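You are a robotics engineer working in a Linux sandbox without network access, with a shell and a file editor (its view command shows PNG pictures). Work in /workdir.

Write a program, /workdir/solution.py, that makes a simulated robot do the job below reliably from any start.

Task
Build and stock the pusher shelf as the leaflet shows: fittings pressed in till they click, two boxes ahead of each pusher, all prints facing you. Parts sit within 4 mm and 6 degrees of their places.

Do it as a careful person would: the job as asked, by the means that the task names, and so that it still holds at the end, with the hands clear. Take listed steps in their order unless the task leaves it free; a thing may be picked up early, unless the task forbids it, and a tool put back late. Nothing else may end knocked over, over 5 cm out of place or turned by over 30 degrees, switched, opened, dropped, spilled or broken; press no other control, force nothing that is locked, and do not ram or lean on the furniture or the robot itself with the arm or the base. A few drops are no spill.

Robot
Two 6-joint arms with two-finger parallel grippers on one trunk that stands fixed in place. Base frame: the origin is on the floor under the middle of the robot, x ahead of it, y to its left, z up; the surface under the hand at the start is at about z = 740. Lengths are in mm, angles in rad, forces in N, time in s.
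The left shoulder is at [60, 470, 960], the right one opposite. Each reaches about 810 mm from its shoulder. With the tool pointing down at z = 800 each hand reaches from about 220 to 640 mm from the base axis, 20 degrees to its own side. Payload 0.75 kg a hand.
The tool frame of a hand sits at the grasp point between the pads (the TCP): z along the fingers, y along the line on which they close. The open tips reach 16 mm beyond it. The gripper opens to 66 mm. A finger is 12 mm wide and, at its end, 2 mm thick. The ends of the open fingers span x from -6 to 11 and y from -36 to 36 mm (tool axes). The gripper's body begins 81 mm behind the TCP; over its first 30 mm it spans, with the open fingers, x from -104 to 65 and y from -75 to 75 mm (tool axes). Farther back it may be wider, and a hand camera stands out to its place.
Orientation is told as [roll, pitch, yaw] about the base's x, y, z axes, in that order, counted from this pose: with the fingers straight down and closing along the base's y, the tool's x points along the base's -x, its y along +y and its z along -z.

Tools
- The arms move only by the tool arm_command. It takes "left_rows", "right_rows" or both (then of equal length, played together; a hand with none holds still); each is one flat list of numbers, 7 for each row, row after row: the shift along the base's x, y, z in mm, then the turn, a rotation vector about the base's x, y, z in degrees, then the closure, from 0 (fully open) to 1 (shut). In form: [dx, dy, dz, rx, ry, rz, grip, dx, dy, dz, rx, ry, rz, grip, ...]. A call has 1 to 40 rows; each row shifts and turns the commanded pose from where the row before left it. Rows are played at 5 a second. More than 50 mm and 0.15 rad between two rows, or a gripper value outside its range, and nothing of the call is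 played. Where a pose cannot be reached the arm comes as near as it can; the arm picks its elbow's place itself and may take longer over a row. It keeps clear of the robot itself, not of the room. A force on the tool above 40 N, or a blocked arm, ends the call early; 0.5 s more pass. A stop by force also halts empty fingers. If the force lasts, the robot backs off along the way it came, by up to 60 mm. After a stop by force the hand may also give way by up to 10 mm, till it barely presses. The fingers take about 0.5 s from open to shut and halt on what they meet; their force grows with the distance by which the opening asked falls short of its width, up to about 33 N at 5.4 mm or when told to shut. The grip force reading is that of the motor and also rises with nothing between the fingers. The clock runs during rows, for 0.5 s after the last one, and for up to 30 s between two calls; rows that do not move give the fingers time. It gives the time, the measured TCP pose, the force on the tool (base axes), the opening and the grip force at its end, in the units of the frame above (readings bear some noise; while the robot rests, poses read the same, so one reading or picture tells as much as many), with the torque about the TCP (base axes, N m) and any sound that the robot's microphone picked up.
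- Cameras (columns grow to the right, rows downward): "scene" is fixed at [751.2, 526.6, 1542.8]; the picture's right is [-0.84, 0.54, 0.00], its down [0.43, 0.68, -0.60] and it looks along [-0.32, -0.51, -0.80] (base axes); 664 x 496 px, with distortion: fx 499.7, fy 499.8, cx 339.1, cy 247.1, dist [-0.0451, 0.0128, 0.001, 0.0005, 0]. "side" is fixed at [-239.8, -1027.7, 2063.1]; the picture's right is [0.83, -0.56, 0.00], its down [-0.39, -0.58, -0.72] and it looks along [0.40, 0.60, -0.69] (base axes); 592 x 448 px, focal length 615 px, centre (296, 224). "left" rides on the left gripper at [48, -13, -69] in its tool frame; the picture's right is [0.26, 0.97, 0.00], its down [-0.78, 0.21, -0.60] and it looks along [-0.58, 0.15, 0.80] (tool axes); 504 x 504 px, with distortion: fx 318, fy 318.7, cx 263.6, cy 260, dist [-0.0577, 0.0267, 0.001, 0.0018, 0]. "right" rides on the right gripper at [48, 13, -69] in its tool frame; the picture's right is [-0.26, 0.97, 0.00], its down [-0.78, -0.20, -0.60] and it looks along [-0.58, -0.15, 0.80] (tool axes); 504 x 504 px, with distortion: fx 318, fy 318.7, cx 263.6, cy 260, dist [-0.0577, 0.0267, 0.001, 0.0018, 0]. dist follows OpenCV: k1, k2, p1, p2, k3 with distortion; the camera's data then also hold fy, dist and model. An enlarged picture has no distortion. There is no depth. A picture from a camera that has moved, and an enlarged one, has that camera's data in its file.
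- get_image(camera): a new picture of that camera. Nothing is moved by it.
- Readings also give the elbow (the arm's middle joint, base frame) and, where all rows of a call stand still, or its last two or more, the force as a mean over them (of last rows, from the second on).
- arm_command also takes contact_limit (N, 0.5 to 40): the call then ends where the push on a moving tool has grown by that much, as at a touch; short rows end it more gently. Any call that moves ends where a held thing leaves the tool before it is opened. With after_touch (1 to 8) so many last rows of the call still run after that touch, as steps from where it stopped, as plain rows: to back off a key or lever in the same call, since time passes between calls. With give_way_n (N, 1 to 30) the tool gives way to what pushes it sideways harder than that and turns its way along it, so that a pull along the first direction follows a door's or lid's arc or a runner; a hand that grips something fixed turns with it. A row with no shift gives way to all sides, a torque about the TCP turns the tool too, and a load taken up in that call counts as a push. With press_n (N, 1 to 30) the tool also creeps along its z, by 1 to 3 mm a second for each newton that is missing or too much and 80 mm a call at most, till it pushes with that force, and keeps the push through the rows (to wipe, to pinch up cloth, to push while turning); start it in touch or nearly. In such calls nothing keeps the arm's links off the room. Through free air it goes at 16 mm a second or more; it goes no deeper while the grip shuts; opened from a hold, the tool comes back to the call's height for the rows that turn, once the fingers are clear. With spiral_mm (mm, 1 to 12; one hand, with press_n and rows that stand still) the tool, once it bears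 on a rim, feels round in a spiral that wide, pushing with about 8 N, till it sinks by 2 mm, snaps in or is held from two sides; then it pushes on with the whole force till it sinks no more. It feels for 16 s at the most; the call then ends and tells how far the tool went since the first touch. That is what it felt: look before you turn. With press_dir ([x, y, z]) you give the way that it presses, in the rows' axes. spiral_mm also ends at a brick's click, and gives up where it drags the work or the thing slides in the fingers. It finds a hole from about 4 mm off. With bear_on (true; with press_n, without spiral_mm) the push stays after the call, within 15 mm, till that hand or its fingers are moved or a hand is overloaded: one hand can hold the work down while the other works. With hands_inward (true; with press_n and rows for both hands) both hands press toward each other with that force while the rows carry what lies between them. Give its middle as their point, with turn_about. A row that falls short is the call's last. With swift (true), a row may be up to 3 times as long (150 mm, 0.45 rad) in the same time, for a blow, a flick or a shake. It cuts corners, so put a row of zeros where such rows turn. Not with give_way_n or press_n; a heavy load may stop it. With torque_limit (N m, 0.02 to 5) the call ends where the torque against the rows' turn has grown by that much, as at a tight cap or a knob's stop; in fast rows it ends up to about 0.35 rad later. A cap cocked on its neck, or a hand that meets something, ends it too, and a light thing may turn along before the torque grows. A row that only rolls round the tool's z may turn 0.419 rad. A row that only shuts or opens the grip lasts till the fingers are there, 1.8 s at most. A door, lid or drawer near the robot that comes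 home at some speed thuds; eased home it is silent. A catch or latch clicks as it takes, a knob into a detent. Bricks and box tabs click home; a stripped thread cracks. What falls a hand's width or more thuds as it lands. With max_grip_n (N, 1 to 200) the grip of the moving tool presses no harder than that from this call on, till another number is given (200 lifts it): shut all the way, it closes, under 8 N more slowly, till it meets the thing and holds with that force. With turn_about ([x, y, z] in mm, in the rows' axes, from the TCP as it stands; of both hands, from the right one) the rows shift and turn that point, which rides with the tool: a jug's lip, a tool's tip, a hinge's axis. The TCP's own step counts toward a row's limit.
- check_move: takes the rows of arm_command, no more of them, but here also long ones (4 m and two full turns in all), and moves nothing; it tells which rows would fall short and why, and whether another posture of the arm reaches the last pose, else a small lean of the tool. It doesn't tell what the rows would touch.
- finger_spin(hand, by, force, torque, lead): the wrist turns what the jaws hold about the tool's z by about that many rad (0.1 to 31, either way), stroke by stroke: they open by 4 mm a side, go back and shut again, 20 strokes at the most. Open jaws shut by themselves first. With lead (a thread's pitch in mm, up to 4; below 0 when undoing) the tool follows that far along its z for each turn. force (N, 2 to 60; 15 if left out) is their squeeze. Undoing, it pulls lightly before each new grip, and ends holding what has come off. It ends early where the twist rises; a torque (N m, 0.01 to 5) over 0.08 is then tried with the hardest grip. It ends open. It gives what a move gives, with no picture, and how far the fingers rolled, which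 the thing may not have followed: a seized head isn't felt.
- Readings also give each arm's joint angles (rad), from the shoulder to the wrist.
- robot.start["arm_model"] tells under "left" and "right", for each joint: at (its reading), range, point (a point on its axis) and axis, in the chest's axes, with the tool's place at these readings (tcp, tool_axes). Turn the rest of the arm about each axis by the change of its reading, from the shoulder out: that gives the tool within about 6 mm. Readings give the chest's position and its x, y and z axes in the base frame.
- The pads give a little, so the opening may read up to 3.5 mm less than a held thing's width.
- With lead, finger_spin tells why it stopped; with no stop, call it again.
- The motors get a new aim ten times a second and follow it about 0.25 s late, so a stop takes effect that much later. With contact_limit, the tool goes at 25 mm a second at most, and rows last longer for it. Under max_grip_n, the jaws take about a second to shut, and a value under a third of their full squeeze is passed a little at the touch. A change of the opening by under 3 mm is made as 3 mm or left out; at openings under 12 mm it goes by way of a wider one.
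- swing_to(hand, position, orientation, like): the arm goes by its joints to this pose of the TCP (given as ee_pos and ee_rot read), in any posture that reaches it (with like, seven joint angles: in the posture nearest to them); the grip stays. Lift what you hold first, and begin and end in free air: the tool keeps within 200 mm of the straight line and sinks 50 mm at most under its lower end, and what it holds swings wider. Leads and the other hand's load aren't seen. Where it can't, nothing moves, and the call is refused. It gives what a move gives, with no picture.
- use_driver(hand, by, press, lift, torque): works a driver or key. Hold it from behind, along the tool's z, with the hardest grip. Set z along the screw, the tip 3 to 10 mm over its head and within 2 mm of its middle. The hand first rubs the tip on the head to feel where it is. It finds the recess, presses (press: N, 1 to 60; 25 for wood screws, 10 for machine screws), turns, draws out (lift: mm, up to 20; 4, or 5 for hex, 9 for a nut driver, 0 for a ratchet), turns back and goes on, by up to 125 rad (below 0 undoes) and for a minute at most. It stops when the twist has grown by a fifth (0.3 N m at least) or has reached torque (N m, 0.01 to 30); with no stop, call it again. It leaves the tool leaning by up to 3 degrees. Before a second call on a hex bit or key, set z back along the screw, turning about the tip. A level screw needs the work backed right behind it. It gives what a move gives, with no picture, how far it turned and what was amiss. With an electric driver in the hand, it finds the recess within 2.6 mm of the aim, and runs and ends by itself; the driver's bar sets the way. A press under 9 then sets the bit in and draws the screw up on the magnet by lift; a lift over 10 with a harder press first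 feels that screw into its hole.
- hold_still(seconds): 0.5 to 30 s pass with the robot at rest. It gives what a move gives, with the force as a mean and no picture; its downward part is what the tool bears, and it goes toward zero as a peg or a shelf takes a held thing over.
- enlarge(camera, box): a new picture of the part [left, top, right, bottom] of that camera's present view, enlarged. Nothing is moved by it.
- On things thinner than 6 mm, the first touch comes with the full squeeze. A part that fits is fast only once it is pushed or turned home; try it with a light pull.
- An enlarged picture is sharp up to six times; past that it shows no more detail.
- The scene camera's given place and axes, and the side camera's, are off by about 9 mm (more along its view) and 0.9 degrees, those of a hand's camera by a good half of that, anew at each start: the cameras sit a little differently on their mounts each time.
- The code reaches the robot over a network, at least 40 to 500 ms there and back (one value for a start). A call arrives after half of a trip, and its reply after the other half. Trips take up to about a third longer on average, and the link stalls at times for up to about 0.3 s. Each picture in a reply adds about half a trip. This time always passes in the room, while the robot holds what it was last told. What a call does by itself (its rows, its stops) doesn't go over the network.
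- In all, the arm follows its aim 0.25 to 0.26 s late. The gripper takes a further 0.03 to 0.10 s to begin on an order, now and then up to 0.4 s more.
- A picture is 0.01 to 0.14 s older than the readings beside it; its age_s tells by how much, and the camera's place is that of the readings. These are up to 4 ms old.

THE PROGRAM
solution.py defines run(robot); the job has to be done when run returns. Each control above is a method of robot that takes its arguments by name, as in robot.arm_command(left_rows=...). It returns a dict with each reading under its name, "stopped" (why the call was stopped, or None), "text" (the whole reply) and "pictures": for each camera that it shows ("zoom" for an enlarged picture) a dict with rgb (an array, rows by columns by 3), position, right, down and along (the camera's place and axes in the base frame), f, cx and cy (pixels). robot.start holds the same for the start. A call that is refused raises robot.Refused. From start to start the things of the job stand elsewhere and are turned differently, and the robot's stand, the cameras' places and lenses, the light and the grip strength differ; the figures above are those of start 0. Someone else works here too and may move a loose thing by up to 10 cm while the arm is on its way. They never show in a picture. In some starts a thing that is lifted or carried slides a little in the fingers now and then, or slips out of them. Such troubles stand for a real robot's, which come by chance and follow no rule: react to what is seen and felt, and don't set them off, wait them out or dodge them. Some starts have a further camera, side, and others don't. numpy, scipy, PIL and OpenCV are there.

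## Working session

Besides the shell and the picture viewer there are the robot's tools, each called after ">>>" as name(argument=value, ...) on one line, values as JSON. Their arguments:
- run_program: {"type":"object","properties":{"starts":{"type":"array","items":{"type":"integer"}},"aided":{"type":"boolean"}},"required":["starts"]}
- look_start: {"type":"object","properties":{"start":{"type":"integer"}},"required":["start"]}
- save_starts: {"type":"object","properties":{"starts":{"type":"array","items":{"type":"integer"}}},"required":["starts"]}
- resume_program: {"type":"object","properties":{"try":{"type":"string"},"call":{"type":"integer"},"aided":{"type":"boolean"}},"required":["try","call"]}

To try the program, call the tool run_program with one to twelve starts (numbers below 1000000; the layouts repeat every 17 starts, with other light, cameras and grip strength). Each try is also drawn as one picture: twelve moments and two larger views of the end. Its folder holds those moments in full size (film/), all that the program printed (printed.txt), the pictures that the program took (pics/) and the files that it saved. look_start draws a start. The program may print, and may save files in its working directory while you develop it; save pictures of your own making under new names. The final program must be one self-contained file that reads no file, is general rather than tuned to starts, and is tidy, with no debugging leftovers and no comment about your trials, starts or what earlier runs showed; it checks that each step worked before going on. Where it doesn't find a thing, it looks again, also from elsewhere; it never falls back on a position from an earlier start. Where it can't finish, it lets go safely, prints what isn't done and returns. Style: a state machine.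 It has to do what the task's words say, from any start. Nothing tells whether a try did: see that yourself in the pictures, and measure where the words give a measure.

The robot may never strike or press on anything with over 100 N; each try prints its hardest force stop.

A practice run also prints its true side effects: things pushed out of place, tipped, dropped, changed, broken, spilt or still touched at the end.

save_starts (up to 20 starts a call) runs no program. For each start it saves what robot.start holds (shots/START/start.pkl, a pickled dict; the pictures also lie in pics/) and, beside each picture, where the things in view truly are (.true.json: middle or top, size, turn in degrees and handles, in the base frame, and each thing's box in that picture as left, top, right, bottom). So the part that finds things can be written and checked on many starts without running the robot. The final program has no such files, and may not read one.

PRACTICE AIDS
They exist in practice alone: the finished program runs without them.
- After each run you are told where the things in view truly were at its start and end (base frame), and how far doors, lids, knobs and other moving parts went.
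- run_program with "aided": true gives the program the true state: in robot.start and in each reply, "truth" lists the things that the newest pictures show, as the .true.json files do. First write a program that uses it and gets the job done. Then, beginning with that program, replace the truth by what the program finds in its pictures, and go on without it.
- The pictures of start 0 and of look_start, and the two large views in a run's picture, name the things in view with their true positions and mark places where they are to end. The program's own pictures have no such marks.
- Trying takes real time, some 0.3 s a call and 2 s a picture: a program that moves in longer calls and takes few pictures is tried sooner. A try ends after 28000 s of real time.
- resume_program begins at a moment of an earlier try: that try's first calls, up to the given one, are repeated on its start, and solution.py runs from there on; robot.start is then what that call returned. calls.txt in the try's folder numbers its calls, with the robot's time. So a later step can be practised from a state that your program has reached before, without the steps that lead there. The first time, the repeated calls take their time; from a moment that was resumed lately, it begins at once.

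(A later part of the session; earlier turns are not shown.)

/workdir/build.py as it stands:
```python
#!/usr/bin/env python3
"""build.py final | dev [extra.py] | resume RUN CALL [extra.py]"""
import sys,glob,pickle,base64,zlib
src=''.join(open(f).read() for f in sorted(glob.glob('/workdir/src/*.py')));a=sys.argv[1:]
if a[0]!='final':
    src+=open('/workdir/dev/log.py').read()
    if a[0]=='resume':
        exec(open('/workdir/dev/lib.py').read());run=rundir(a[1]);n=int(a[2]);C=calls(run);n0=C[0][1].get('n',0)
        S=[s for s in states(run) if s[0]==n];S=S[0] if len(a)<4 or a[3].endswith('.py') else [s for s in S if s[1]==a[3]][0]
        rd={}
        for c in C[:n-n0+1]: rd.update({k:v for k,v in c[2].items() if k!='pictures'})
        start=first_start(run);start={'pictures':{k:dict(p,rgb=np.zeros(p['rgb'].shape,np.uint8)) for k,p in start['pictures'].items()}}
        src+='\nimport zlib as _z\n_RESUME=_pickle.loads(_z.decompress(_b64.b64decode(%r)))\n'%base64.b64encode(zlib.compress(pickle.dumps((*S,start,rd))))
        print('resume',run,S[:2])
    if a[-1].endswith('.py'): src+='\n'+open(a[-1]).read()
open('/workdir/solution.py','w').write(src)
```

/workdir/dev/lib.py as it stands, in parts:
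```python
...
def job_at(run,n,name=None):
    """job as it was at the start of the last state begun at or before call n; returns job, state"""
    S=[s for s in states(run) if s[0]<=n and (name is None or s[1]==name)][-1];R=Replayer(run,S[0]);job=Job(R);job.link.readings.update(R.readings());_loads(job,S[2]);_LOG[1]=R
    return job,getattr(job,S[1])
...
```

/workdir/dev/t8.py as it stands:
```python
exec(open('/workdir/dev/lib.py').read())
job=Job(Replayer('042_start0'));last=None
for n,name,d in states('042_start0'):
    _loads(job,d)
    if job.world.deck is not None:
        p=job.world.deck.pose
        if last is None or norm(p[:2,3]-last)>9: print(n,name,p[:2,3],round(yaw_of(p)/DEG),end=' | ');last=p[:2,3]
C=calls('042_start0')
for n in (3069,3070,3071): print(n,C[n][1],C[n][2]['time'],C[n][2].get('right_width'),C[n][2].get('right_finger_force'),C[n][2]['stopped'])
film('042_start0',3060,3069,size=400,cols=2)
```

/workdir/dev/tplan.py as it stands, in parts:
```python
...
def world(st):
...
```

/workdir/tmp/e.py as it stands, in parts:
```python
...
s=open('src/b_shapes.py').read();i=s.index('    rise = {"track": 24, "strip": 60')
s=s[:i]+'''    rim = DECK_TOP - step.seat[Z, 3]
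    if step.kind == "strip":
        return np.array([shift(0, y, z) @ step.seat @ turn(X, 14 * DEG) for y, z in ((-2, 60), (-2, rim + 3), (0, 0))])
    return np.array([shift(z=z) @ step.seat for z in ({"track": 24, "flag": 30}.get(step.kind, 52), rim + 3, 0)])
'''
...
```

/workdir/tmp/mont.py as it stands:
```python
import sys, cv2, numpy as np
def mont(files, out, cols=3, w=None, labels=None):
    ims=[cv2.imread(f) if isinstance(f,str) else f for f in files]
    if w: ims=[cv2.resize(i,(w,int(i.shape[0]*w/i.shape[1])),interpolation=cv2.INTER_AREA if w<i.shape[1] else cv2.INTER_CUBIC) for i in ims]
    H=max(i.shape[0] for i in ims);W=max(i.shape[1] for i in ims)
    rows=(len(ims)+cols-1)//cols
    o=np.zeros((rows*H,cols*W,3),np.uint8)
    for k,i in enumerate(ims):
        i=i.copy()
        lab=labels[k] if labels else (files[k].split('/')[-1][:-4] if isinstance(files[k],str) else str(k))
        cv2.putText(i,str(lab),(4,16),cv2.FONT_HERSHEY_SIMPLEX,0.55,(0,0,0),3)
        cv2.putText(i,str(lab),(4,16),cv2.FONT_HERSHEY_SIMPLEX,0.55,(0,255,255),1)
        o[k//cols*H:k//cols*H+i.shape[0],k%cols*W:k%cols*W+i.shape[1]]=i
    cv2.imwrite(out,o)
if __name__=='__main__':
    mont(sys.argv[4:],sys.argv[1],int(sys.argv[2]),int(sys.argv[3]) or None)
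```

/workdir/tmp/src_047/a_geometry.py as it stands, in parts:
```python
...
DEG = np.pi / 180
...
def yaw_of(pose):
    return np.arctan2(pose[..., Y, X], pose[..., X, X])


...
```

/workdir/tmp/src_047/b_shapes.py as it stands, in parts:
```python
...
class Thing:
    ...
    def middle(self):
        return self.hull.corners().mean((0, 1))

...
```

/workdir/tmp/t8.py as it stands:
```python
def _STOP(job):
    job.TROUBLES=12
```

```bash
cd /workdir; export OMP_NUM_THREADS=1 OPENBLAS_NUM_THREADS=1; head -60 runs/047_start37/log.txt | cut -c1-220; cat src/f_eyes.py
```

```text
[0 t=0] calibrate 
[14 t=18] survey 
  TROUBLE in survey the stand and the boxes are not all to be seen
[64 t=105] recover 
[64 t=105] calibrate 
[78 t=138] survey 
     deck [565.2  55.3 748. ] -160 
     teal [362.8 317.1 781. ] 13 
     stand [354.3  18.6 747.5] -91 
     orange [298.  230.6 781. ] 166 
     purple [294.2 312.8 781. ] -58 UNREAD
     teal [ 278.7 -160.3  781. ] 85 UNREAD
     orange [281.7 -26.7 781. ] -79 
     purple [ 327.3 -176.1  781. ] 101 
     fence [374.8  48.2 771.5] -91 
     strip [334.8  48.9 764. ] -91 
     flag [352.3 -93.4 778.5] -91 
     divider [549.  278.1 753.5] 89 
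     divider [586.9 232.3 745.7] 92 
     divider [603.1 362.8 745.7] -78 
     divider [474.2 320.3 745.7] 83 
     track [ 523.4 -158.9  755.8] 88 
     track [ 479.3 -334.9  755.8] 96 
     track [ 601.3 -328.9  755.8] 176 
     leaflet [810.1   3.  868.8] -91 
     offsets [array([ 0.6,  0. , -0.5,  0.6, -4.5,  0.2]), array([-1.3, -0.4,  0.1, -0.2, -0.5, -1.6])] cpu 41
[128 t=228] choose 
[128 t=228] reach track None score 33 at [ 523.4 -158.9  755.8] legs [('right', 30, 0)]
      try 78 [-1.1 -0.3  0. ]      try 78 [-12.7  -0.2   0. ]      try 79 [10.6 -0.4  0. ]    131 measure tr78 de65 st68 d=[ 0.5 -0.1  0.   0.   0.  -0. ] drift [ 0  2  1 -1 -2  1] 0.1s
    133 measure tr74 de38 st59 d=[-0.7  0.3  0.   0.   0.   0.1] drift [ 0  2  1  1 -1  0] 0.1s
    133 home_in 0 moves left [-1.3  0.  -1.9]
    135 home_in 1 moves left [ 0.8  0.4 -0.2]
[135 t=270] pick 
    136 take width 28.8 tip [ 504.2 -159.5  744.7]
[137 t=273] set_down 
    139 home_in 0 moves left [-0.5 -0.3 -2. ]
    141 ease F [0.9 0.5 0.3] tip [ 453.  -266.8  745.1]
      try 70 [-0.7 -0.7  0. ]      try 70 [11.2 -0.7  0. ]      try 70 [-12.7  -0.8   0. ]    144 measure tr70 tr51 tr46 d=[ 0.4  0.1  0.   0.   0.  -0.1] drift [-1  2  1  2  1  0] 0.2s
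[144 t=286] choose 
[144 t=286] reach deck None score 7 at [565.   54.4 748. ] legs [('left', 41, 30)]
      try 76 [-0.4  1.4  0. ]      try 66 [-0.1  0.8  0. ]      try 41 [7.  3.1 0. ]      try 76 [-12.6  -2.4   0. ]      try 43 [-5.1 -0.3  0. ]      try 43 [6.8 3.4 0. ]      try 64 [0.6 1.5 0. ]      try 76 [ 4.  -9.8
    149 measure de70 d=[-0.2  0.2  0.   0.   0.  -0.2] drift [ 0  1  1 -5  4  0] 0.2s
    150 home_in 1 moves left [-1.2 -1.  -0.6]
    151 home_in 0 moves left [-0.6 -1.   0.1]
[152 t=298] slide_deck 
    155 push F [ 7.8 -3.5 -6.4] tip [570.7  79.3 755.2]
Traceback (most recent call last):
  File "solution.py", line 2477, in run
    try: job.run(state)
         ~~~~~~~^^^^^^^
  File "solution.py", line 1860, in run
    state = state()
  File "solution.py", line 2422, in f
    try: r = inner(s, *a, **kw)
             ~~~~~^^^^^^^^^^^^^
  File "solution.py", line 2078, in slide_deck
    arm.take_weight(4)
    ~~~~~~~~~~~~~~~^^^
  File "solution.py", line 2426, in f
    if after: after(s, r, b, _time.process_time() - t, *a, **kw)


# ----------------------------------------------------------------------------------------------- looking

FIXED = np.zeros(6)
ON_TABLE = np.array([4, 4, 0, 0, 0, 0.04])
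IN_SLOT = np.array([1.5, 1.5, 1, 0.04, 0.015, 0.015])
BORNE = np.array([6, 6, 3, 0.02, 0.02, 0.12])
ON_DECK = np.array([2.5, 2.5, 2.5, 0.08, 0.04, 0.03])
JOINT_DRIFT = np.array([0.003, 0.003, 0.003, 0.006, 0.006, 0.006])
FAR, NEAR = (26, 16, 9, 5, 3), (18, 12, 12, 8, 5, 3, 3)
FOUND, SURE = 0.3, 0.45
# Pale and clear things are easily imagined in other things' edges, so more is asked of them.
LEAST_MERIT = {"track": 0.5, "divider": 0.7, "fence": 0.55, "strip": 0.55}

# Viewpoints of the left arm, mirrored for the right: x, y, azimuth, elevation, distance and roll.
DECK_VIEWS = ((0, 0, -10, 45, 380, 25), (0, 0, -85, 48, 340, -20), (0, 0, -125, 58, 350, 0), (0, 0, -45, 70, 330, 40))
CLOSE_VIEWS = ((0, 0, -30, 80, 360, 0), (0, 0, 15, 58, 340, 0), (0, 0, -85, 58, 340, 0))
TABLE_VIEWS = ((370, 60, -25, 78, 370, 0), (560, 60, -35, 62, 400, 0), (330, 330, 0, 80, 400, 0), (600, 340, 0, 68, 410, 0),
               (480, 430, -75, 85, 400, 0), (480, 230, -80, 62, 370, 0), (480, 330, 70, 65, 360, 0))
TABLE_REGION = np.array([[190.0, -520.0], [850.0, 580.0]])


class Eyes:
    """Takes pictures with the hand cameras and brings the world up to date from them."""

    def __init__(self, link, world):
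        self.link, self.world, self.arms = link, world, world.arms

    def look(self, arm, target=None, radius=110.0):
        """A view from where the hand is; with a target, the part around it enlarged."""
        if target is None:
            picture = self.link.call("get_image", camera=arm.side)["pictures"][arm.side]
        else:
            lens = self.link.robot.start["pictures"][arm.side]
            x, y, depth = apply(invert(arm.tool @ arm.mount), target)
            size = min(lens["rgb"].shape[:2])
            half = np.clip(radius * lens["f"] / depth, 45, size / 2)
            column, row = np.clip(np.array([x, y]) * lens["f"] / depth + [lens["cx"], lens["cy"]], half, size - half)
            box = [int(edge) for edge in (column - half, row - half, column + half, row + half)]
            picture = self.link.call("enlarge", camera=arm.side, box=box)["pictures"]["zoom"]
        view, other = View(picture, arm), self.arms[OTHER[arm.side]]
        view.others = arm_blocks(other.side, other.joints, other.width)
        return view

    def measure(self, views, freedoms, reaches, steady=None):
        """Fits things, each with its freedom, and the drift of the joints, except those of a steady arm.

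        Gives the share of each outline that fits.  Nothing is changed if the first thing is not there.
        """
        world, things = self.world, list(freedoms)
        starts = np.array([world.likely_pose(thing) for thing in things])
        pivots = np.array([make_pose(start[:3, :3], TIP) if thing in world.holders
                           else shift(*thing.shape.hull.at(start).corners().mean((0, 1))) for thing, start in zip(things, starts)])
        spreads = np.array([FIXED if side == steady else JOINT_DRIFT for side in self.arms] + list(freedoms.values()))
        initial = np.array([arm.offsets - arm.usual_offsets for arm in self.arms.values()] + [FIXED] * len(things))
        free = spreads > 0

        def place(values):
            motions = initial.copy()
            motions[free] = values
            for arm, drift in zip(self.arms.values(), motions):
                arm.offsets = arm.usual_offsets + drift
            for view in views:
                arm = self.arms[view.side]
                view.pose = tool_pose(arm.side, view.joints + arm.offsets) @ arm.mount
            world.set_local_poses(dict(zip(things, pivots @ twist(motions[2:]) @ invert(pivots) @ starts)))

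        around = [thing for thing in world.things if thing not in freedoms]
        match = fit(views, things, place, spreads[free], reaches, around, initial=initial[free], thorough=True)
        shares = {thing: share(match, index) for index, thing in enumerate(things)}
        if shares[things[0]] < FOUND:
            place(initial[free])
        world.set_local_poses({thing: start for thing, start in zip(things[1:], starts[1:])
                               if shares[thing] < (FOUND if thing in world.holders or thing.base else SURE)})
        return shares

    def freedom(self, thing):
        """How far a thing may have shifted and turned; the ends of the clear fence are too faint to trust."""
        world = self.world
        trust = np.array([0.4 if thing.kind == "fence" else 1, 1, 1, 1, 1, 1])
        if thing in world.holders:
            _, closing, along = abs(world.local_pose(thing)[:3, :3])
            return trust * np.append(2.5 - 2.1 * closing, 0.027 + 0.053 * closing - 0.015 * along)
        if thing.base is world.stand:
            return trust * IN_SLOT
        return ON_DECK if thing in world.aboard else ON_TABLE

    def landmarks(self, views, *things):
        """Things, and the others near them that the views show, each with its freedom."""
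        hulls = join([thing.hull for thing in things])
        near = [thing for thing in self.world.things if thing.kind != "leaflet" and not (thing.base and thing.kind in BOX_LOOKS)
                and thing not in self.world.holders and thing.hull.gap(hulls, 80) < 80 and any(view.shows(thing.hull.corners()).any() for view in views)]
        return {thing: FIXED if thing.base and thing not in things else self.freedom(thing) for thing in (*things, *near)}

    def with_riders(self, thing):
        """A thing with a wide freedom, and what it carries."""
        return {thing: 1.5 * self.freedom(thing), **{rider: FIXED for rider in self.world.things if rider.base is thing}}

    def catch(self, views, thing):
        """Tries a thing at several poses near its own, as it may have slid, and keeps the one that fits best."""
        world = self.world
        steady = OTHER[world.holders[thing].side] if thing in world.holders else None
        freedoms = self.with_riders(thing)

        def present():
            return world.local_pose(thing), [arm.offsets for arm in self.arms.values()]

        def restore(pose, offsets):
            for arm, own in zip(self.arms.values(), offsets):
                arm.offsets = own
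            world.set_local_poses({thing: pose})

        pose, offsets = best = present()
        guesses = list(pose @ shift(*thing.shape.slides.T))
        if steady:
            guesses += list(shift(*TIP) @ turn(Y, np.array([-15, -8, 8, 15]) * DEG) @ shift(*-TIP) @ pose)
        least = FOUND
        for k, guess in enumerate(guesses):
            restore(guess, offsets)
            found = self.measure(views, freedoms, FAR, steady)[thing] - 0.09 * (k > 0)
            if found > least:
                least, best = found, present()
            if least > 0.8:
                break
        restore(*best)

    def confirm(self, views, *things, afresh=False):
        """Measures things among their neighbours; it is trouble if one is not about where it was."""
        shares = dict.fromkeys(things, 0) if afresh else self.measure(views, self.landmarks(views, *things), NEAR)
        doubtful = [thing for thing in things if shares[thing] < SURE]
        for thing in dict.fromkeys(thing.base if thing.base is self.world.stand else thing for thing in doubtful):
            self.catch(views, thing)
        if doubtful:
            shares = self.measure(views, self.landmarks(views, *things), NEAR)
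        for thing in things:
            if shares[thing] < FOUND:
                raise Trouble(f"the {thing.kind} is not where it was")

    # -- finding things

    def find(self, views, wanted, region, toppled=False):
        """Searches a region for things that are not known yet, as many of each kind as are wanted."""
        world, wanted = self.world, Counter(wanted)
        chart = Chart([view.without(world.things) for view in views], *region)
        guesses = [guess for kind, count in wanted.items() for guess in
                   candidates(chart, kind, SHAPES[kind].rests[:None if toppled or kind == "divider" else 1], 2 * count + 2)]
        for merit, thing in sorted(guesses, key=lambda guess: -guess[0]):
            if merit > LEAST_MERIT.get(thing.kind, FOUND) and wanted[thing.kind] > 0 and world.has_room_for(thing):
                wanted[thing.kind] -= 1
                world.things.append(thing if thing.kind in BOX_LOOKS else polished(chart.views, thing))

    def audit(self, views):
        """Finds deck and stand anew, and forgets the parts on the table that the views show to be gone."""
        world = self.world
        for base in (world.deck, world.stand):
            self.follow(views, base)
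        for thing in (thing for thing in world.loose if not thing.base):
            shown = [view for view in best_views(views, thing) if view.shows(thing.hull.corners()).mean() > 0.7]
            if len(shown) > 1 and self.measure(shown, self.landmarks(shown, thing), NEAR)[thing] * (0.5 + likeness(shown, thing)) < SURE:
                world.things.remove(thing)

    def follow(self, views, base):
        """Looks for the deck or the stand at and around its old place; what it carries goes along."""
        world, old = self.world, base.pose
        chart = Chart(views, old[:2, 3] - 240, old[:2, 3] + 240)
        found = [rival.pose for merit, rival in candidates(chart, "slab" if base is world.deck else "stand", [np.eye(4)], 3) if merit > FOUND]
        best, least = old, FOUND
        for k, pose in enumerate([old, *found]):
            world.set_local_poses({base: pose @ turn(Z, np.pi * (pose[:2, X] @ old[:2, X] < 0))})
            shown = [view for view in best_views(views, base) if view.shows(base.hull.corners()).mean() > 0.6]
            if len(shown) > 1:
                merit = self.measure(shown, self.with_riders(base), FAR)[base] - 0.03 * (k > 0)
                if merit > least:
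                    best, least = base.pose, merit
            elif k == 0:
                break
        world.set_local_poses({base: best})

    def find_stand_parts(self, views):
        """Finds which way round the stand is, by its flag, and what it holds."""
        stand = self.world.stand

        def yellowness(pose):
            card = apply(pose @ IN_STAND["flag"], [(x, 0, z) for x in (-12, 0, 12) for z in (35, 55, 75)])
            return sum((view.shows(card) & hues(view.image)["yellow"][tuple(view.project(card).astype(int).clip(0, 500).T[::-1])]).sum()
                       for view in views)

        stand.pose = max((stand.pose, stand.pose @ turn(Z, np.pi)), key=yellowness)
        self.world.expect_in_stand(IN_STAND)

    def find_leaflet(self, views):
        """The leaflet's board stands behind the deck; if it is not seen, it is taken to be right behind it."""
        world = self.world
        back, (x, y) = world.deck.hull.corners()[..., X].max(), world.deck.pose[:2, 3]
        chart = Chart([view.without(world.things) for view in views], (x + 60, y - 200), (x + 330, y + 200))
        boards = [Thing("leaflet", on_table(*pose[:2, 3], FACING_ROBOT + wrap(2 * (yaw_of(pose) - FACING_ROBOT)) / 2))
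                  for pose in chart.search("leaflet", np.eye(4), 4)]
        guesses = [(share(settle(best_views(views, board, 5), board, reaches=(20, 12, 7, 4, 3))), board) for board in boards]
        guesses = [(found, board) for found, board in guesses if found > 0.45 and board.pose[X, 3] > back]
        world.things.append(max(guesses, key=lambda guess: guess[0])[1] if guesses
                            else Thing("leaflet", on_table(back + 50, y, FACING_ROBOT)))

    def recalibrate(self, views, reaches):
        things = [thing for thing in self.world.things if thing.kind in ("deck", "stand", *BOX_LOOKS)]
        fit(views, things, *calibration(self.arms, views, things, 0.5), reaches)
        for arm in self.arms.values():
            arm.usual_offsets = arm.offsets
```

```bash
cd /workdir; export OMP_NUM_THREADS=1 OPENBLAS_NUM_THREADS=1; cat dev/lib.py; cat src/c_vision.py
```

```text
import sys,pickle,glob,json,os,time
sys.path.insert(0,'/workdir/tmp')
from mont import mont
for _f in sorted(glob.glob('/workdir/src/*.py')): exec(compile(open(_f).read(),_f,'exec'))
np.set_printoptions(suppress=True,precision=2,linewidth=170)
def rundir(run): return run if os.path.isdir(run) else sorted(glob.glob(f'/workdir/runs/*{run}')+glob.glob(f'/workdir/runs/{run}_*'))[-1]
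def states(run):
    f=open(rundir(run)+'/states.pkl','rb');out=[]
    while True:
        try: out.append(pickle.load(f))
        except Exception: return out
def start_no(run): return int(rundir(run).split('start')[-1].split('_')[0])
def first_start(run):
    for d in sorted(glob.glob(f'/workdir/runs/*_start{start_no(run)}'))[::-1]:
        if os.path.exists(d+'/calls.pkl'):
            n,kw,r=pickle.load(open(d+'/calls.pkl','rb'))
            if not kw.get('n'):
                for p in r['pictures'].values(): p['rgb']=cv2.imdecode(p['rgb'],1)
                return r
class Pic(dict):
    def __getitem__(s,k):
        v=dict.__getitem__(s,k)
        return cv2.imdecode(v,1) if k=='rgb' and v.ndim<3 else v
def calls(run):
    run=rundir(run)
    f=open(run+'/calls.pkl','rb');out=[]
    while True:
        try: n,kw,r=pickle.load(f)
        except Exception: return out
        if 'pictures' in r: r['pictures']={k:Pic(p) for k,p in r['pictures'].items()}
        out.append((n,kw,r))
def bgr(rgb,g=0.75): return (255*(rgb[:,:,::-1]/255.)**g).astype(np.uint8)
def truths(st):
    out={}
    for f in glob.glob(f'/workdir/shots/{st}/pics/*.true.json'):
        for t in json.load(open(f))['things']: out[t['name'],tuple(t['centre'])]=t
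    return list(out.values())
class FakeRobot:
    def __init__(s,start): s.start=start
def replay(run):
    """yields (index, name, kw, reply, link, arms) with the link's readings kept up to date"""
    C=calls(run);link=Link(FakeRobot(C[0][2]));arms={s:Arm(link,s) for s in SIGN}
    for i,(n,kw,r) in enumerate(C):
        link.readings.update(r);yield i,n,kw,r,link,arms
KIND={'deck':'deck','track':'track','divider':'divider','fence':'fence','strip':'strip','eye':'teal','neck':'purple','hand':'orange'}
def true_thing(t):
    kind=[v for k,v in KIND.items() if k in t['name']][0];c=t['centre'];R=turn(Z,t['yaw']*DEG)
    if kind=='divider' and t['tilt']>45: P=shift(*c)@R@turn(Y,98.4*DEG)@shift(z=-22)
    elif kind=='track': P=shift(c[0],c[1],t['foot_top_z'][0])@R
    else: P=shift(*c)@R@shift(z=-t['size'][2]/2)
    return Thing(kind,P)
def overlay(v,things,k=1,around=(),mask=False):
    im=cv2.resize(bgr(v.image),None,fx=k,fy=k,interpolation=cv2.INTER_CUBIC)
    if mask:
        m=cv2.resize(v.free,None,fx=k,fy=k,interpolation=cv2.INTER_NEAREST);cs,_=cv2.findContours(m,cv2.RETR_LIST,cv2.CHAIN_APPROX_SIMPLE);cv2.drawContours(im,cs,-1,(255,0,255),1)
    scene=join([t.parts for t in (*things,*around)])+TABLE_TOP+v.others
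    for t in things:
        a,b,st=t.outline(v,scene)
        for a,b,s in zip(v.project(apply(t.pose,a)),v.project(apply(t.pose,b)),norm(st)):
            a,b=(a+.5)*k-.5,(b+.5)*k-.5
            cv2.line(im,tuple(((a*.8+b*.2)*16).astype(int)),tuple(((b*.8+a*.2)*16).astype(int)),(0,255,0) if s>.4 else (0,0,255),1,cv2.LINE_AA,4)
    return im
def load_survey():
    O=pickle.load(open('/workdir/tmp/survey.pkl','rb'));R={}
    for st,(V,D) in O.items():
        L=[]
        for d in V:
            v=View.__new__(View);v.__dict__.update(d);v.image=v.image.astype(np.float32);L.append(v)
        R[st]=(L,D)
    return R
def centre(t): return t.hull.corners().mean((0,1))
def err(t,T):
    c=[u for u in T if u.kind==t.kind]
    if not c: return None
    u=min(c,key=lambda u:norm(centre(u)-centre(t)));d=difference(u.pose,t.pose);a=norm(d[3:])
    if t.kind in BOX_LOOKS or t.kind in('divider','fence'): a=min(a,norm(difference(u.pose@turn(Z,np.pi),t.pose)[3:]))
    return centre(t)-centre(u),a/DEG
def crop(v,t,around=(),k=3,size=300,plain=False):
    im=overlay(v,[] if plain else [t],k,around);p=v.project(t.hull.corners().reshape(-1,3));c=(p.min(0)+p.max(0))/2*k;r=(p.max(0)-p.min(0)).max()/2*k+16
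    return cv2.resize(cv2.getRectSubPix(im,(int(2*r),int(2*r)),tuple(map(float,c))),(size,size),interpolation=cv2.INTER_AREA)
def align(K,T):
    """moves the true things into the frame of the found ones"""
    A=[];B=[]
    for k in K:
        c=[u for u in T if u.kind==k.kind]
        if c:
            u=min(c,key=lambda u:norm(centre(u)-centre(k)))
            if norm(centre(u)-centre(k))<25: A.append(centre(u)[:2]);B.append(centre(k)[:2])
    A,B=np.array(A),np.array(B);a,b=A-A.mean(0),B-B.mean(0);th=np.arctan2((a[:,0]*b[:,1]-a[:,1]*b[:,0]).sum(),(a*b).sum())
    G=shift(*B.mean(0))@turn(Z,th)@shift(*-A.mean(0))
    for t in T: t.pose=G@t.pose
    return G
COL={'teal':(160,160,0),'purple':(200,0,130),'orange':(0,130,255),'deck':(0,0,0),'track':(100,100,100),'divider':(255,120,0),'fence':(0,160,0),'strip':(0,0,255),'stand':(0,160,220),'flag':(0,200,200),'leaflet':(180,180,180)}
def top(things,k=0.36,extra=()):
    im=np.full((int(700*k),int(1100*k),3),255,np.uint8);px=lambda P:np.c_[(550-P[:,1])*k,(880-P[:,0])*k].astype(np.int32)
    for h in SHOULDER: cv2.circle(im,tuple(map(int,px(SHOULDER[h][None])[0])),int(600*k),(220,220,220),1)
    for B,c in [(t.hull,COL[t.kind]) for t in things]+[(b,(0,0,255)) for b in extra]:
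        for C in B.corners(): cv2.polylines(im,[cv2.convexHull(px(C))],True,c,1,cv2.LINE_AA)
    for t in things:
        if t.kind=='deck': cv2.polylines(im,[px(apply(t.pose,[(-114,-85,0),(114,-85,0)]))],True,(0,0,0),2,cv2.LINE_AA)
    cv2.rectangle(im,(0,0),(im.shape[1]-1,im.shape[0]-1),(0,0,0))
    return im
exec(open('/workdir/dev/log.py').read().replace('def run(robot)','def dev_run(robot)'))
class Replayer:
    """plays the logged replies back, from a call number on"""
    Refused=ZeroDivisionError
    def __init__(s,run,n=None):
        s.C=calls(run);s.n0=s.C[0][1].get('n',0);s.n=s.n0 if n is None else n;s.start=first_start(run);s.t=0
    def readings(s):
        rd={}
        for c in s.C[:s.n-s.n0+1]: rd.update(c[2])
        return rd
    def __getattr__(s,name):
        def f(**kw):
            s.n+=1
            if s.n-s.n0>=len(s.C): raise StopIteration
            c=s.C[s.n-s.n0]
            if c[0]!=name: raise StopIteration(f'diverged at {s.n}: {name} vs {c[0]}')
            return c[2]
        return f
def job_at(run,n,name=None):
    """job as it was at the start of the last state begun at or before call n; returns job, state"""
    S=[s for s in states(run) if s[0]<=n and (name is None or s[1]==name)][-1];R=Replayer(run,S[0]);job=Job(R);job.link.readings.update(R.readings());_loads(job,S[2]);_LOG[1]=R
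    return job,getattr(job,S[1])
def load_sv(st):
    V,K=pickle.load(open(f'/workdir/tmp/sv{st}.pkl','rb'));L=[]
    for d in V:
        v=View.__new__(View);v.__dict__.update(d);v.image=v.image.astype(np.float32);v.others=NOTHING;L.append(v)
    return L,[Thing(*k) for k in K]

def upto(run,n,name=None,nth=1):
    """replays the state that holds call n up to the nth measure made at or after call n; returns job, views, freedoms, reaches"""
    job,st=job_at(run,n-1,name);inner=job.eyes.measure;box=[]
    def measure(views,fr,reaches,*a):
        if job.link.robot.n>=n:
            box.append((views,fr,reaches))
            if len(box)==nth: raise StopIteration
        return inner(views,fr,reaches,*a)
    job.eyes.measure=measure
    try: st()
    except StopIteration as e:
        if not box: print('stopped early',e,job.link.robot.n)
    del job.eyes.measure
    return (job,*box[-1])
def show(job,views,things=None,k=1,out='tmp/a.png'):
    things=things or [t for t in job.world.things if t.kind!='leaflet']
    cv2.imwrite('/workdir/'+out,np.hstack([overlay(v,things,k,[t for t in job.world.things if t not in things]) for v in views]))
def film(run,a,b,size=250,cols=5,out='tmp/a.png',step=1):
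    C=calls(run);n0=C[0][1].get('n',0);ims=[]
    for i in range(a,min(b+1,n0+len(C))):
        for k,p in C[i-n0][2].get('pictures',{}).items():
            im=cv2.resize(bgr(p['rgb']),(size,size),interpolation=cv2.INTER_AREA);cv2.putText(im,str(i),(3,14),0,.5,(0,0,255),1);ims.append(im)
    ims=ims[::step];ims+=[ims[0]*0]*(-len(ims)%cols);cv2.imwrite('/workdir/'+out,np.vstack([np.hstack(ims[i:i+cols]) for i in range(0,len(ims),cols)]))
def sights(run,n,name):
    """replays a state; gives (call, views, snapshot of things) after each confirm"""
    job,st=job_at(run,n,name);inner=job.eyes.confirm;out=[]
    def confirm(views,*things,**k):
        try: inner(views,*things,**k)
        finally: out.append((job.link.robot.n,[copy.copy(v) for v in views],[copy.copy(t) for t in job.world.things],[job.world.things.index(t) for t in things]))
    job.eyes.confirm=confirm
    try: st()
    except (Trouble,StopIteration) as e: print('ended',e)
    return out
def panel(S,out='tmp/a.png',size=504,plain=False):
    rows=[]
    for n,views,things,idx in S:
        t=things[idx[-1]];row=[]
        for v in views:
            for shown in ([[]] if plain else [])+[[t]]:
                im=cv2.resize(overlay(v,shown,1,[u for u in things if u is not t]),(size,size),interpolation=cv2.INTER_AREA);cv2.putText(im,str(n),(3,14),0,.5,(0,0,255),1);row.append(im)
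        rows.append(np.hstack(row))
    cv2.imwrite('/workdir/'+out,np.vstack(rows))
class _NoRobot:
    start={};Refused=ZeroDivisionError
def load_sight(d):
    R=_NoRobot();R.start=d['rd'];job=Job(R);_loads(job,d['job']);V=[]
    for x in d['views']:
        v=View.__new__(View);v.__dict__.update(x);v.image=cv2.imdecode(x['image'],1);o=job.arms[OTHER[v.side]];v.others=arm_blocks(o.side,o.joints,o.width);V.append(v)
    return job,V,[job.world.things[i] for i in d['things']]
def all_sights(*runs): return [d for f in sorted(glob.glob('/workdir/tmp/sights_*.pkl')) if not runs or any(r in f for r in runs) for d in pickle.load(open(f,'rb'))]


# ------------------------------------------------------------------------------------------------ vision

def sample(image, pixels):
    """An image's values at a grid of pixels."""
    return cv2.remap(image, pixels.astype(np.float32), None, cv2.INTER_LINEAR, borderMode=cv2.BORDER_REPLICATE).astype(np.float32)


class View:
    """A picture of a hand camera, with the camera's pose and the pixels that the fingers leave free."""

    FINGER_HULLS = ([(x, y, 16) for x in (-2, 8.5) for y in (0, 2)] + [(x, y, -32) for x in (-19, 18) for y in (3.5, 23)],
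                    [(x, y, z) for x, z in ((18, -30), (-19, -32), (25, -38), (27, -48), (-22, -50)) for y in (4, 25)])

    def __init__(self, picture, arm):
        self.side, self.joints = arm.side, arm.joints - arm.offsets
        self.pose = arm.tool @ arm.mount
        self.image = np.ascontiguousarray(picture["rgb"], np.uint8)
        self.focal = np.array([picture["f"], picture.get("fy", picture["f"])])
        self.centre = np.array([picture["cx"], picture["cy"]])
        self.distortion = picture.get("dist")
        hidden = np.zeros(self.image.shape[:2], np.uint8)
        for side, hull in itertools.product((1, -1), self.FINGER_HULLS):
            corners = apply(invert(arm.mount), (np.array(hull) + [0, arm.width / 2, 0]) * [1, side, 1])
            pixels = corners[:, :2] / np.maximum(corners[:, 2:], 6) * self.focal + self.centre
            cv2.fillConvexPoly(hidden, cv2.convexHull(pixels.astype(np.int32)), 1)
        self.free = np.pad(1 - cv2.dilate(hidden, np.ones((5, 5), np.uint8))[1:-1, 1:-1], 1)
        self.others = NOTHING

    def without(self, things):
        """The same view with the pixels of these things blanked out."""
        view = copy.copy(self)
        view.free = self.free.copy()
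        for corners in (corners for thing in things for corners in thing.hull.grown(1.5).corners()):
            if apply(invert(self.pose), corners)[:, Z].min() > 20:
                cv2.fillConvexPoly(view.free, cv2.convexHull(self.project(corners).astype(np.int32)), 0)
        return view

    def pixels(self, points):
        """Where points of the camera's frame appear."""
        flat = points[..., :2] / np.maximum(points[..., 2:], 1.0)
        if self.distortion is not None:
            k1, k2, p1, p2 = self.distortion[:4]
            x, y = flat[..., :1], flat[..., 1:]
            r = np.minimum(x * x + y * y, 2.0)
            flat = flat * (1 + k1 * r + k2 * r * r) + np.concatenate(
                [2 * p1 * x * y + p2 * (r + 2 * x * x), p1 * (r + 2 * y * y) + 2 * p2 * x * y], -1)
        return flat * self.focal + self.centre

    def project(self, points):
        return self.pixels(apply(invert(self.pose), points))

    def rays(self, pixels):
        """The directions in which pixels look."""
        points = np.column_stack([(pixels - self.centre) / self.focal, np.ones(len(pixels))])
        points[:, :2] += (pixels - self.pixels(points)) / self.focal
        return unit(points @ self.pose[:3, :3].T)

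    def shows(self, points):
        pixels = np.round(self.project(points)).astype(int)
        inside = np.clip(pixels, 3, np.array(self.free.shape[::-1]) - 4)
        ahead = (points - self.pose[:3, 3]) @ self.pose[:3, Z] > 20
        return ahead & (inside == pixels).all(-1) & (self.free[inside[..., 1], inside[..., 0]] > 0)

    def colours(self, points):
        """The colours at a grid of points."""
        return sample(self.image, self.project(points))

    def edges_near(self, start, end, step, reach):
        """For each piece of an outline: its normal, and the offsets and strengths of the best edges along it."""
        normal = unit((end - start)[:, ::-1] * [1, -1])
        offsets = np.arange(-int(reach) - 4, int(reach) + 5)
        along = start[:, None] + np.linspace(0.05, 0.95, 7)[:, None] * (end - start)[:, None]
        grid = (along[:, :, None] + offsets[:, None] * normal[:, None, None]).reshape(len(start), -1, 2)
        profile, free = (sample(image, grid).reshape(len(start), 7, len(offsets), -1) for image in (self.image, self.free))
        profile = profile.mean(1)
        slope = gaussian_filter1d(profile, 1.0, axis=1, order=1) / (profile.mean(2, keepdims=True) + 20)
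        signed = np.maximum((slope * unit(step)[:, None]).sum(-1), 0)
        strength = np.where(norm(step)[:, None] > 0.24, signed, norm(slope)) / np.sqrt(3)
        before, here, after = strength[:, 3:-5], strength[:, 4:-4], strength[:, 5:-3]
        clear = free.min(1)[..., 0] > 0
        peaks = np.where((here > before) & (here >= after) & clear[:, 2:-6] & clear[:, 6:-2], here, 0)
        best = np.arange(len(start))[:, None], np.argsort(-peaks, 1)[:, :4]
        between_pixels = 0.5 * (before - after) / np.minimum(before - 2 * here + after, -1e-9)
        return normal, offsets[4:-4][best[1]] + between_pixels[best].clip(-0.5, 0.5), peaks[best]


Match = namedtuple("Match", "support extent")


def best_change(values, slopes, offsets, belief, blur, weights, reach, starts):
    """The change of the values that lays most pieces on edges, sought from several random starts.

< truncated lines 275-354 >

class Chart:
    """Views laid flat over a part of the table, at any height, to search them for shapes."""

    CELL, STOREY = 2.5, 4.5
    Eye = namedtuple("Eye", "pose focal shows")

    def __init__(self, views, low, high):
        self.views, self.layers = views, {}
        self.x, self.y = np.meshgrid(*(np.arange(a, b, self.CELL) for a, b in zip(low, high)))

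    @staticmethod
    def edges(colours):
        """The edges in a picture, each as twice its angle in a complex number."""
        flat = np.log(colours + 20)
        flat -= cv2.GaussianBlur(flat, (0, 0), 2)
        slope = cv2.Sobel(flat, -1, 1, 0, scale=1 / 8) + 1j * cv2.Sobel(flat, -1, 0, 1, scale=1 / 8)
        power = (abs(slope) ** 2).sum(-1)
        return (slope ** 2).sum(-1) / (power + cv2.GaussianBlur(power, (0, 0), 1.5) + 0.02 ** 2)

    def layer(self, level, hue=None):
        """The mean over the views, at the height of a storey, of the edges or of where a hue is."""
        if (level, hue) not in self.layers:
            points = np.dstack([self.x, self.y, np.full_like(self.x, TABLE + level * self.STOREY)])
            sums, total = 0, 0.1
            for view in self.views:
                rays = points - view.pose[:3, 3]
                weight = view.shows(points) * abs(rays[..., Z]) * 300.0 ** 2 / norm(rays) ** 3
                values = sample(hues(view.image)[hue].astype(np.float32), view.project(points)) if hue else self.edges(view.colours(points))
                sums, total = sums + weight * values, total + weight
            self.layers[level, hue] = (sums / total).astype(np.float32 if hue else np.complex64)
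        return self.layers[level, hue]

    def stencil(self, thing):
        """The level edges of a thing that show from above: their middles, directions and weights."""
        found = []
        for x, y in itertools.product((-140, 140), repeat=2):
            eye = self.Eye(shift(x, y, TABLE + 400), [900.0], lambda points: np.ones(len(points), bool))
            start, end, step = thing.outline(eye, thing.parts + TABLE_TOP)
            start, end = apply(thing.pose, start), apply(thing.pose, end)
            level = abs(unit(end - start)[:, Z]) < 0.3
            found.append(((start + end)[level] / 2, np.where(abs(unit(end - start)[level, Y]) > 0.7, 1, -1),
                          np.minimum(0.25 + norm(step[level]), 1)))
        return map(np.concatenate, zip(*found))

    def search(self, kind, rest, count):
        """The likeliest poses of a kind of thing that lies in a given way."""
        thing = Thing(kind, shift(z=TABLE) @ rest)
        points, signs, weights = self.stencil(thing)
        levels = np.round((points[:, Z] - TABLE) / self.STOREY).astype(int)
        radius = int(norm(points[:, :2]).max() / self.CELL) + 2
        yaws = np.linspace(0, 2 * np.pi, 4 * min(radius, 26), endpoint=False)
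        best, best_yaw = np.zeros((2,) + self.x.shape, np.float32)
        for yaw in yaws:
            score = 0
            for level in (level for level in set(levels) if weights[levels == level].sum() > 0.06 * weights.sum()):
                here = levels == level
                cells = np.round(apply(turn(Z, yaw), points[here]) / self.CELL).astype(int) + radius
                kernel = np.zeros((2 * radius + 1,) * 2, np.float32)
                np.add.at(kernel, (cells[:, Y], cells[:, X]), (signs * weights)[here] / weights.sum())
                aligned = (self.layer(level) * np.complex64(np.exp(-2j * yaw))).real
                score = score + cv2.filter2D(np.ascontiguousarray(aligned), -1, kernel, borderType=cv2.BORDER_CONSTANT)
            best_yaw[score > best] = yaw
            best = np.maximum(best, score)
        height = 0.8 * (points[:, Z].max() - TABLE) if kind in BOX_LOOKS else 9
        best *= np.clip(2 * cv2.blur(self.layer(round(height / self.STOREY), thing.shape.hue), (radius // 3,) * 2), 0, 1)
        rows, columns = np.nonzero((best == cv2.dilate(best, np.ones((7, 7)))) & (best > 0.04))
        return [on_table(self.x[cell], self.y[cell], best_yaw[cell]) @ rest
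                for cell in sorted(zip(rows, columns), key=lambda cell: -best[cell])[:count]]


def slid(pose, values):
    """A pose shifted along the table and turned about the upright through its origin."""
    return make_pose(turn(Z, values[2])[:3, :3] @ pose[:3, :3], pose[:3, 3] + [*values[:2], 0])


def settle(views, thing, around=(), reaches=(7, 4, 3)):
    """Slides a thing on the table until it fits the views, each of which may be a little off."""
    start, cameras = thing.pose, np.array([view.pose for view in views]).reshape(-1, 4, 4)

    def place(values):
        thing.pose = slid(start, values[:3])
        for view, pose in zip(views, cameras @ shift(*values[3:].reshape(-1, 3).T)):
            view.pose = pose

    match = fit(views, [thing], place, [6, 6, 0.12] + [0.7] * 3 * len(views), reaches, around)
    for view, pose in zip(views, cameras):
        view.pose = pose
    return match


class FingerEdges:
    """The outline of the fingers near their tips, which shows where the hand's camera sits."""

    parts, pose = NOTHING, np.eye(4)

    def __init__(self, widths):
        self.widths = widths

    def outline(self, view, scene):
        found = []
        for side in (1, -1):
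            front, back, outer, front_root, back_root = (
                np.array([[8.2, 0, 16], [-1.4, -0.1, 16], [8.2, 2, 16], [14.1, 14.2, -13], [-14.6, 3.35, -21]])
                + [0, self.widths[view] / 2, 0]) * [1, side, 1]
            for start, end, marks in ((outer, front_root, np.linspace(0.05, 1, 6)), (back_root, back, np.linspace(0, 0.95, 6)),
                                      (back, front, np.linspace(0.15, 0.85, 4))):
                points = start + marks[:, None] * (end - start)
                found.append((points[:-1], points[1:], np.full((len(marks) - 1, 3), float(side))))
        return [np.concatenate(column) for column in zip(*found)]


def moved_mount(mount, values):
    """A camera's mount shifted, and turned about the fingertips."""
    return shift(*TIP) @ twist(values) @ shift(*-TIP) @ mount


def calibrate_mount(arm, widths):
    """Finds the camera's place on the hand from views of the fingers at several widths."""
    nominal = arm.mount

    def place(values):
        arm.mount = moved_mount(nominal, values)
        for view in widths:
            view.pose, view.free[:] = arm.mount, 1

    return fit(list(widths), [FingerEdges(widths)], place, [4, 4, 4, 0.006, 0.006, 0.006], (50, 30, 20, 10, 6, 3, 3), faint=0.05)


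def calibration(arms, views, things, leeway):
    """The unknowns of a calibration: the things, the joints' offsets and what is left of the cameras' error."""
    offsets = np.array([arm.offsets for arm in arms.values()])
    mounts, starts = [arm.mount for arm in arms.values()], [thing.pose for thing in things]
    owners = np.array([list(arms).index(view.side) for view in views])
    joints = np.array([view.joints for view in views])
    spread = np.concatenate([np.tile(np.array([25, 25, 0.08]) * leeway, len(things)),
                             np.tile([0.03 * leeway] * 6 + [0.2] * 3 + [0.006] * 3, len(arms)),
                             np.tile([0.5] * 3 + [0.002] * 3, len(views))])

    def place(values):
        slides, errors, own = np.split(values, np.cumsum([3 * len(things), 12 * len(arms)]))
        for thing, start, slide in zip(things, starts, slides.reshape(-1, 3)):
            thing.pose = slid(start, slide)
        cameras = np.zeros((len(views), 4, 4))
        for k, (arm, error) in enumerate(zip(arms.values(), errors.reshape(-1, 12))):
            arm.offsets, arm.mount = offsets[k] + error[:6], moved_mount(mounts[k], error[6:])
            cameras[owners == k] = tool_pose(arm.side, joints[owners == k] + arm.offsets) @ arm.mount
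        for view, pose in zip(views, cameras @ twist(own.reshape(-1, 6))):
            view.pose = pose

    return place, spread


def sight_deck(views):
    """Where the deck seems to be in each view that shows it; the views need not be calibrated."""
    sightings = {}
    for view in (view for view in views if view.shows(np.array([[540.0, 0.0, TABLE]]))[0]):
        least = 0.55
        for pose, quarter in itertools.product(Chart([view], (330, -300), (800, 320)).search("slab", np.eye(4), 2), (0, 1)):
            start = pose @ turn(Z, quarter * np.pi / 2)
            slab = Thing("slab", start)

            def place(values):
                slab.pose = start @ twist(values)

            found = share(fit([view], [slab], place, [25, 25, 20, 0.05, 0.05, 0.05], (30, 20, 12, 8, 5, 3), faint=0.05))
            if found > least and view.shows(slab.hull.corners()[0, 1::2]).sum() > 2:
                least, sightings[view] = found, slab.pose
    return sightings


def calibrate_on_deck(arms, sightings):
    """Calibrates the joints, given where the deck seems to be in each of several views; gives the deck."""
    poses = np.array(list(sightings.values()))
    askew = yaw_of(poses)[:, None] - yaw_of(poses)
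    apart = norm(poses[:, None, :2, 3] - poses[:, :2, 3]) + 150 * abs(np.sin(askew))
    middle = apart.sum(1).argmin()
    slab = Thing("slab", on_table(*poses[middle, :2, 3], yaw_of(poses[middle])))
    corners = slab.shape.hull.corners()[0, 1::2]
    seen = {view: view.project(apply(pose @ turn(Z, np.pi * (np.cos(angle) < 0)), corners))
            for view, pose, angle, off in zip(sightings, poses, askew[middle], apart[middle]) if off < 130}
    views = list(seen)
    place, spread = calibration(arms, views, [slab], 1.0)

    def errors(values, scale):
        place(values * spread)
        misses = np.array([(view.project(apply(slab.pose, corners)) - pixels).ravel() / 2 for view, pixels in seen.items()])
        return np.concatenate([values, (misses / np.hypot(1, norm(misses) / scale)[:, None]).ravel()])

    values = np.zeros(len(spread))
    for scale in (25, 10, 5):
        values = least_squares(errors, values, args=[scale], max_nfev=6).x
    place(values * spread)
    fit(views, [slab], *calibration(arms, views, [slab], 0.7), (12, 8, 5), faint=0.05)
    decks = [Thing("deck", slab.pose @ turn(Z, flip)) for flip in (0, np.pi)]
    return max(decks, key=lambda deck: share(settle(views, deck, reaches=(3, 3))))


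def best_views(views, thing, count=4):
    """The views that show most of a thing, from nearest."""
    corners = thing.hull.corners().reshape(-1, 3)
    merit = np.array([view.shows(corners).mean() ** 2 / norm(corners.mean(0) - view.pose[:3, 3]) for view in views])
    return [views[i] for i in np.argsort(-merit)[:count] if merit[i] > 0]


def likeness(views, thing):
    """How well the light and dark of a thing, and the green tint of a clear one, agree with the views."""
    sums, tints = np.zeros(3), []
    for view in views:
        corners = view.project(thing.hull.corners().reshape(-1, 3))
        cell = max(1.0, 1.5 * view.focal[0] / norm(thing.pose[:3, 3] - view.pose[:3, 3]))
        low = np.maximum(corners.min(0) - 8 * cell, 0)
        high = np.maximum(np.minimum(corners.max(0) + 8 * cell, view.free.shape[::-1]), low + 2 * cell)
        pixels = np.dstack(np.meshgrid(*(np.arange(a, b, cell) for a, b in zip(low, high))))
        _, drawn = (thing.parts + TABLE_TOP).trace(view.pose[:3, 3], view.rays(pixels.reshape(-1, 2)))
        seen, free = sample(view.image, pixels), sample(view.free, pixels)
        inside = np.zeros_like(free)
        cv2.fillConvexPoly(inside, cv2.convexHull(((corners - low) / cell).astype(np.int32)), 1)
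        inside = cv2.dilate(inside, np.ones((7, 7))) * cv2.erode(free, np.ones((5, 5))) > 0
        drawn, seen = np.log(drawn.reshape(seen.shape)), np.log(seen + 20)
        tinted, greenness = (drawn @ [-2, 1, 1] > 0.03) & (thing.parts.looks[-1, 3] < 1), seen @ [-2, 1, 1]
        if min((inside & tinted).sum(), (inside & ~tinted).sum()) > 100:
            tints.append(np.median(greenness[inside & tinted]) - np.median(greenness[inside & ~tinted]))
        drawn, seen = (np.tanh(8 * (cv2.GaussianBlur(image, (0, 0), 0.8) - cv2.GaussianBlur(image, (0, 0), 3)))[inside]
                       for image in (drawn, seen))
        sums += [(drawn * seen).sum(), (drawn * drawn).sum(), (seen * seen).sum()]
    return sums[0] / np.sqrt((sums[1] + 5) * (sums[2] + 5)) + 8 * np.clip(tints or 0, -0.05, 0.05).mean()


def merit_of(views, thing, reaches=(7, 4, 3)):
    """Fits a thing to its best views, and tells how likely it is to be there."""
    views = best_views(views, thing)
    return share(settle(views, thing, reaches=reaches)) * (0.5 + likeness(views, thing))


def turned_about(thing):
    """The same thing the other way round, with its main block in the same place."""
    pivot = shift(*thing.parts.poses[0, :3, 3])
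    return Thing(thing.kind, pivot @ turn(Z, np.pi) @ invert(pivot) @ thing.pose)


def candidates(chart, kind, rests, count):
    """Fitted guesses at where things of a kind lie, each with its merit."""
    things = [Thing(kind, pose) for rest in rests for pose in chart.search(kind, rest, count)]
    if kind not in (*BOX_LOOKS, "stand"):
        things += [turned_about(thing) for thing in things]
    return [(merit_of(chart.views, thing), thing) for thing in things]


def polished(views, thing):
    """The best fit among the poses that a long thing is easily mistaken in."""
    rivals = [Thing(thing.kind, thing.pose @ shift(*(slide * thing.shape.length))) for slide in (0, -10, 10, -22, 22)]
    best = max(rivals, key=lambda rival: merit_of(views, rival))
    return max((best, turned_about(best)), key=lambda rival: merit_of(views, rival))


def read_prints(views, box, around):
    """Turns the pose of a box so that the jar is upright on its front; tells how sure that is."""
    x, z = np.meshgrid(np.arange(-21, 22, 2.0), np.arange(3, 80, 2.0))
    prints = {-1: (abs(x) < 12) & (z > 35) & (z < 64), 1: (abs(x) < 15) & (z > 6) & (z < 34)}
    scene = join([thing.parts for thing in (box, *around)])
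    poses = [box.pose @ shift(z=41) @ flip @ shift(z=-41) for flip in (np.eye(4), *(turn(k, np.pi) for k in (X, Y, Z)))]
    scores = 0.25 * np.array([pose[Z, Z] > 0.9 for pose in poses])
    for view, (k, pose), face in itertools.product(views, enumerate(poses), prints):
        points = apply(pose, np.dstack([x, np.full_like(x, 14.0 * face), z]))
        rays = (points - view.pose[:3, 3]).reshape(-1, 3)
        facing = -face * unit(rays.mean(0)) @ pose[:3, Y]
        if facing > 0.15:
            seen = view.shows(points).ravel() & ((scene + view.others).trace(view.pose[:3, 3], unit(rays))[0] > norm(rays) - 2)
            if seen.mean() > 0.6:
                whiteness = view.colours(points).min(-1).ravel()[seen]
                agreement = np.nan_to_num(np.corrcoef(whiteness, prints[face].ravel()[seen])[0, 1])
                scores[k] += agreement * seen.mean() ** 2 * min(1.0, 700 * facing / norm(rays.mean(0)))
    box.pose = poses[scores.argmax()]
    return scores.max() - np.sort(scores)[-2]
```

```bash
cd /workdir; export OMP_NUM_THREADS=1 OPENBLAS_NUM_THREADS=1; cat > tmp/q37.py <<'E'
exec(open('/workdir/dev/lib.py').read())
job,st=job_at('047_start37',14,'survey')
inner=candidates
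def candidates(chart,kind,rests,count):
    r=inner(chart,kind,rests,count)
    print(kind,[(round(float(m),2),t.middle[:2].round()) for m,t in r]);return r
ic=calibrate_on_deck
def calibrate_on_deck(arms,s):
    for v,p in s.items(): print(v.side,p[:3,3],round(yaw_of(p)/DEG))
    d=ic(arms,s);print('deck',d.middle,yaw_of(d.pose)/DEG,[a.offsets/DEG for a in arms.values()]);return d
try: st()
except Trouble as e: print(e)
for t in job.world.things: print(t.kind,t.middle)
print([a.offsets/DEG for a in job.arms.values()])
E
python3 tmp/q37.py
```

```text
right [555.1  55.1 729. ] -161
right [568.6  68.1 728.5] 19
right [563.3  67.7 730.1] -161
left [573.8 137.8 736.2] -68
left [531.8  72.1 731.5] -162
left [531.6  81.2 733.9] 23
right [556.7  57.1 734.7] -162
right [551.5  67.  734.5] 19
right [551.7  68.3 735.1] 19
right [563.3  67.  730.3] -161
deck [556.1  68.5 748. ] -159.47925969141073 [array([-0.9, -1.3,  0.1,  0.2, -1.8,  0.1]), array([-0.1, -0.7,  0.5, -0.1, -1. , -1.5])]
stand [(0.13, array([ 444., -376.])), (0.5, array([342.,  25.])), (0.2, array([362.,  25.])), (0.12, array([ 519., -375.]))]
teal [(0.31, array([ 270., -154.])), (0.33, array([ 270., -160.])), (0.23, array([348., 338.])), (0.29, array([349., 329.])), (0.07, array([ 263., -190.])), (0.1, array([287., -93.]))]
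purple [(0.45, array([282., 324.])), (0.38, array([ 319., -168.])), (0.12, array([755., 149.])), (0.09, array([312., 296.])), (0.07, array([312., 319.])), (0.21, array([ 312., -196.]))]
orange [(0.52, array([285., 236.])), (0.08, array([ 482., -472.])), (0.42, array([285., 235.])), (0.11, array([ 508., -509.])), (0.07, array([ 518., -520.])), (0.05, array([212., -26.]))]
the stand and the boxes are not all to be seen
deck [555.7  66.  748. ]
orange [286.7 236.9 781. ]
stand [344.1  25.4 747.5]
purple [285.  325.2 781. ]
purple [ 320.8 -170.   781. ]
teal [ 271.6 -155.2  781. ]
[array([-0.3, -1.8,  1.6,  0.2, -3.8,  0.2]), array([-0.2, -0.5,  0.3, -0.1, -0.7, -1.6])]
```

```bash
cd /workdir; ./build.py dev tmp/t8.py; python3 -c "import ast;ast.parse(open('solution.py').read())"
```

```text
(no output)
```

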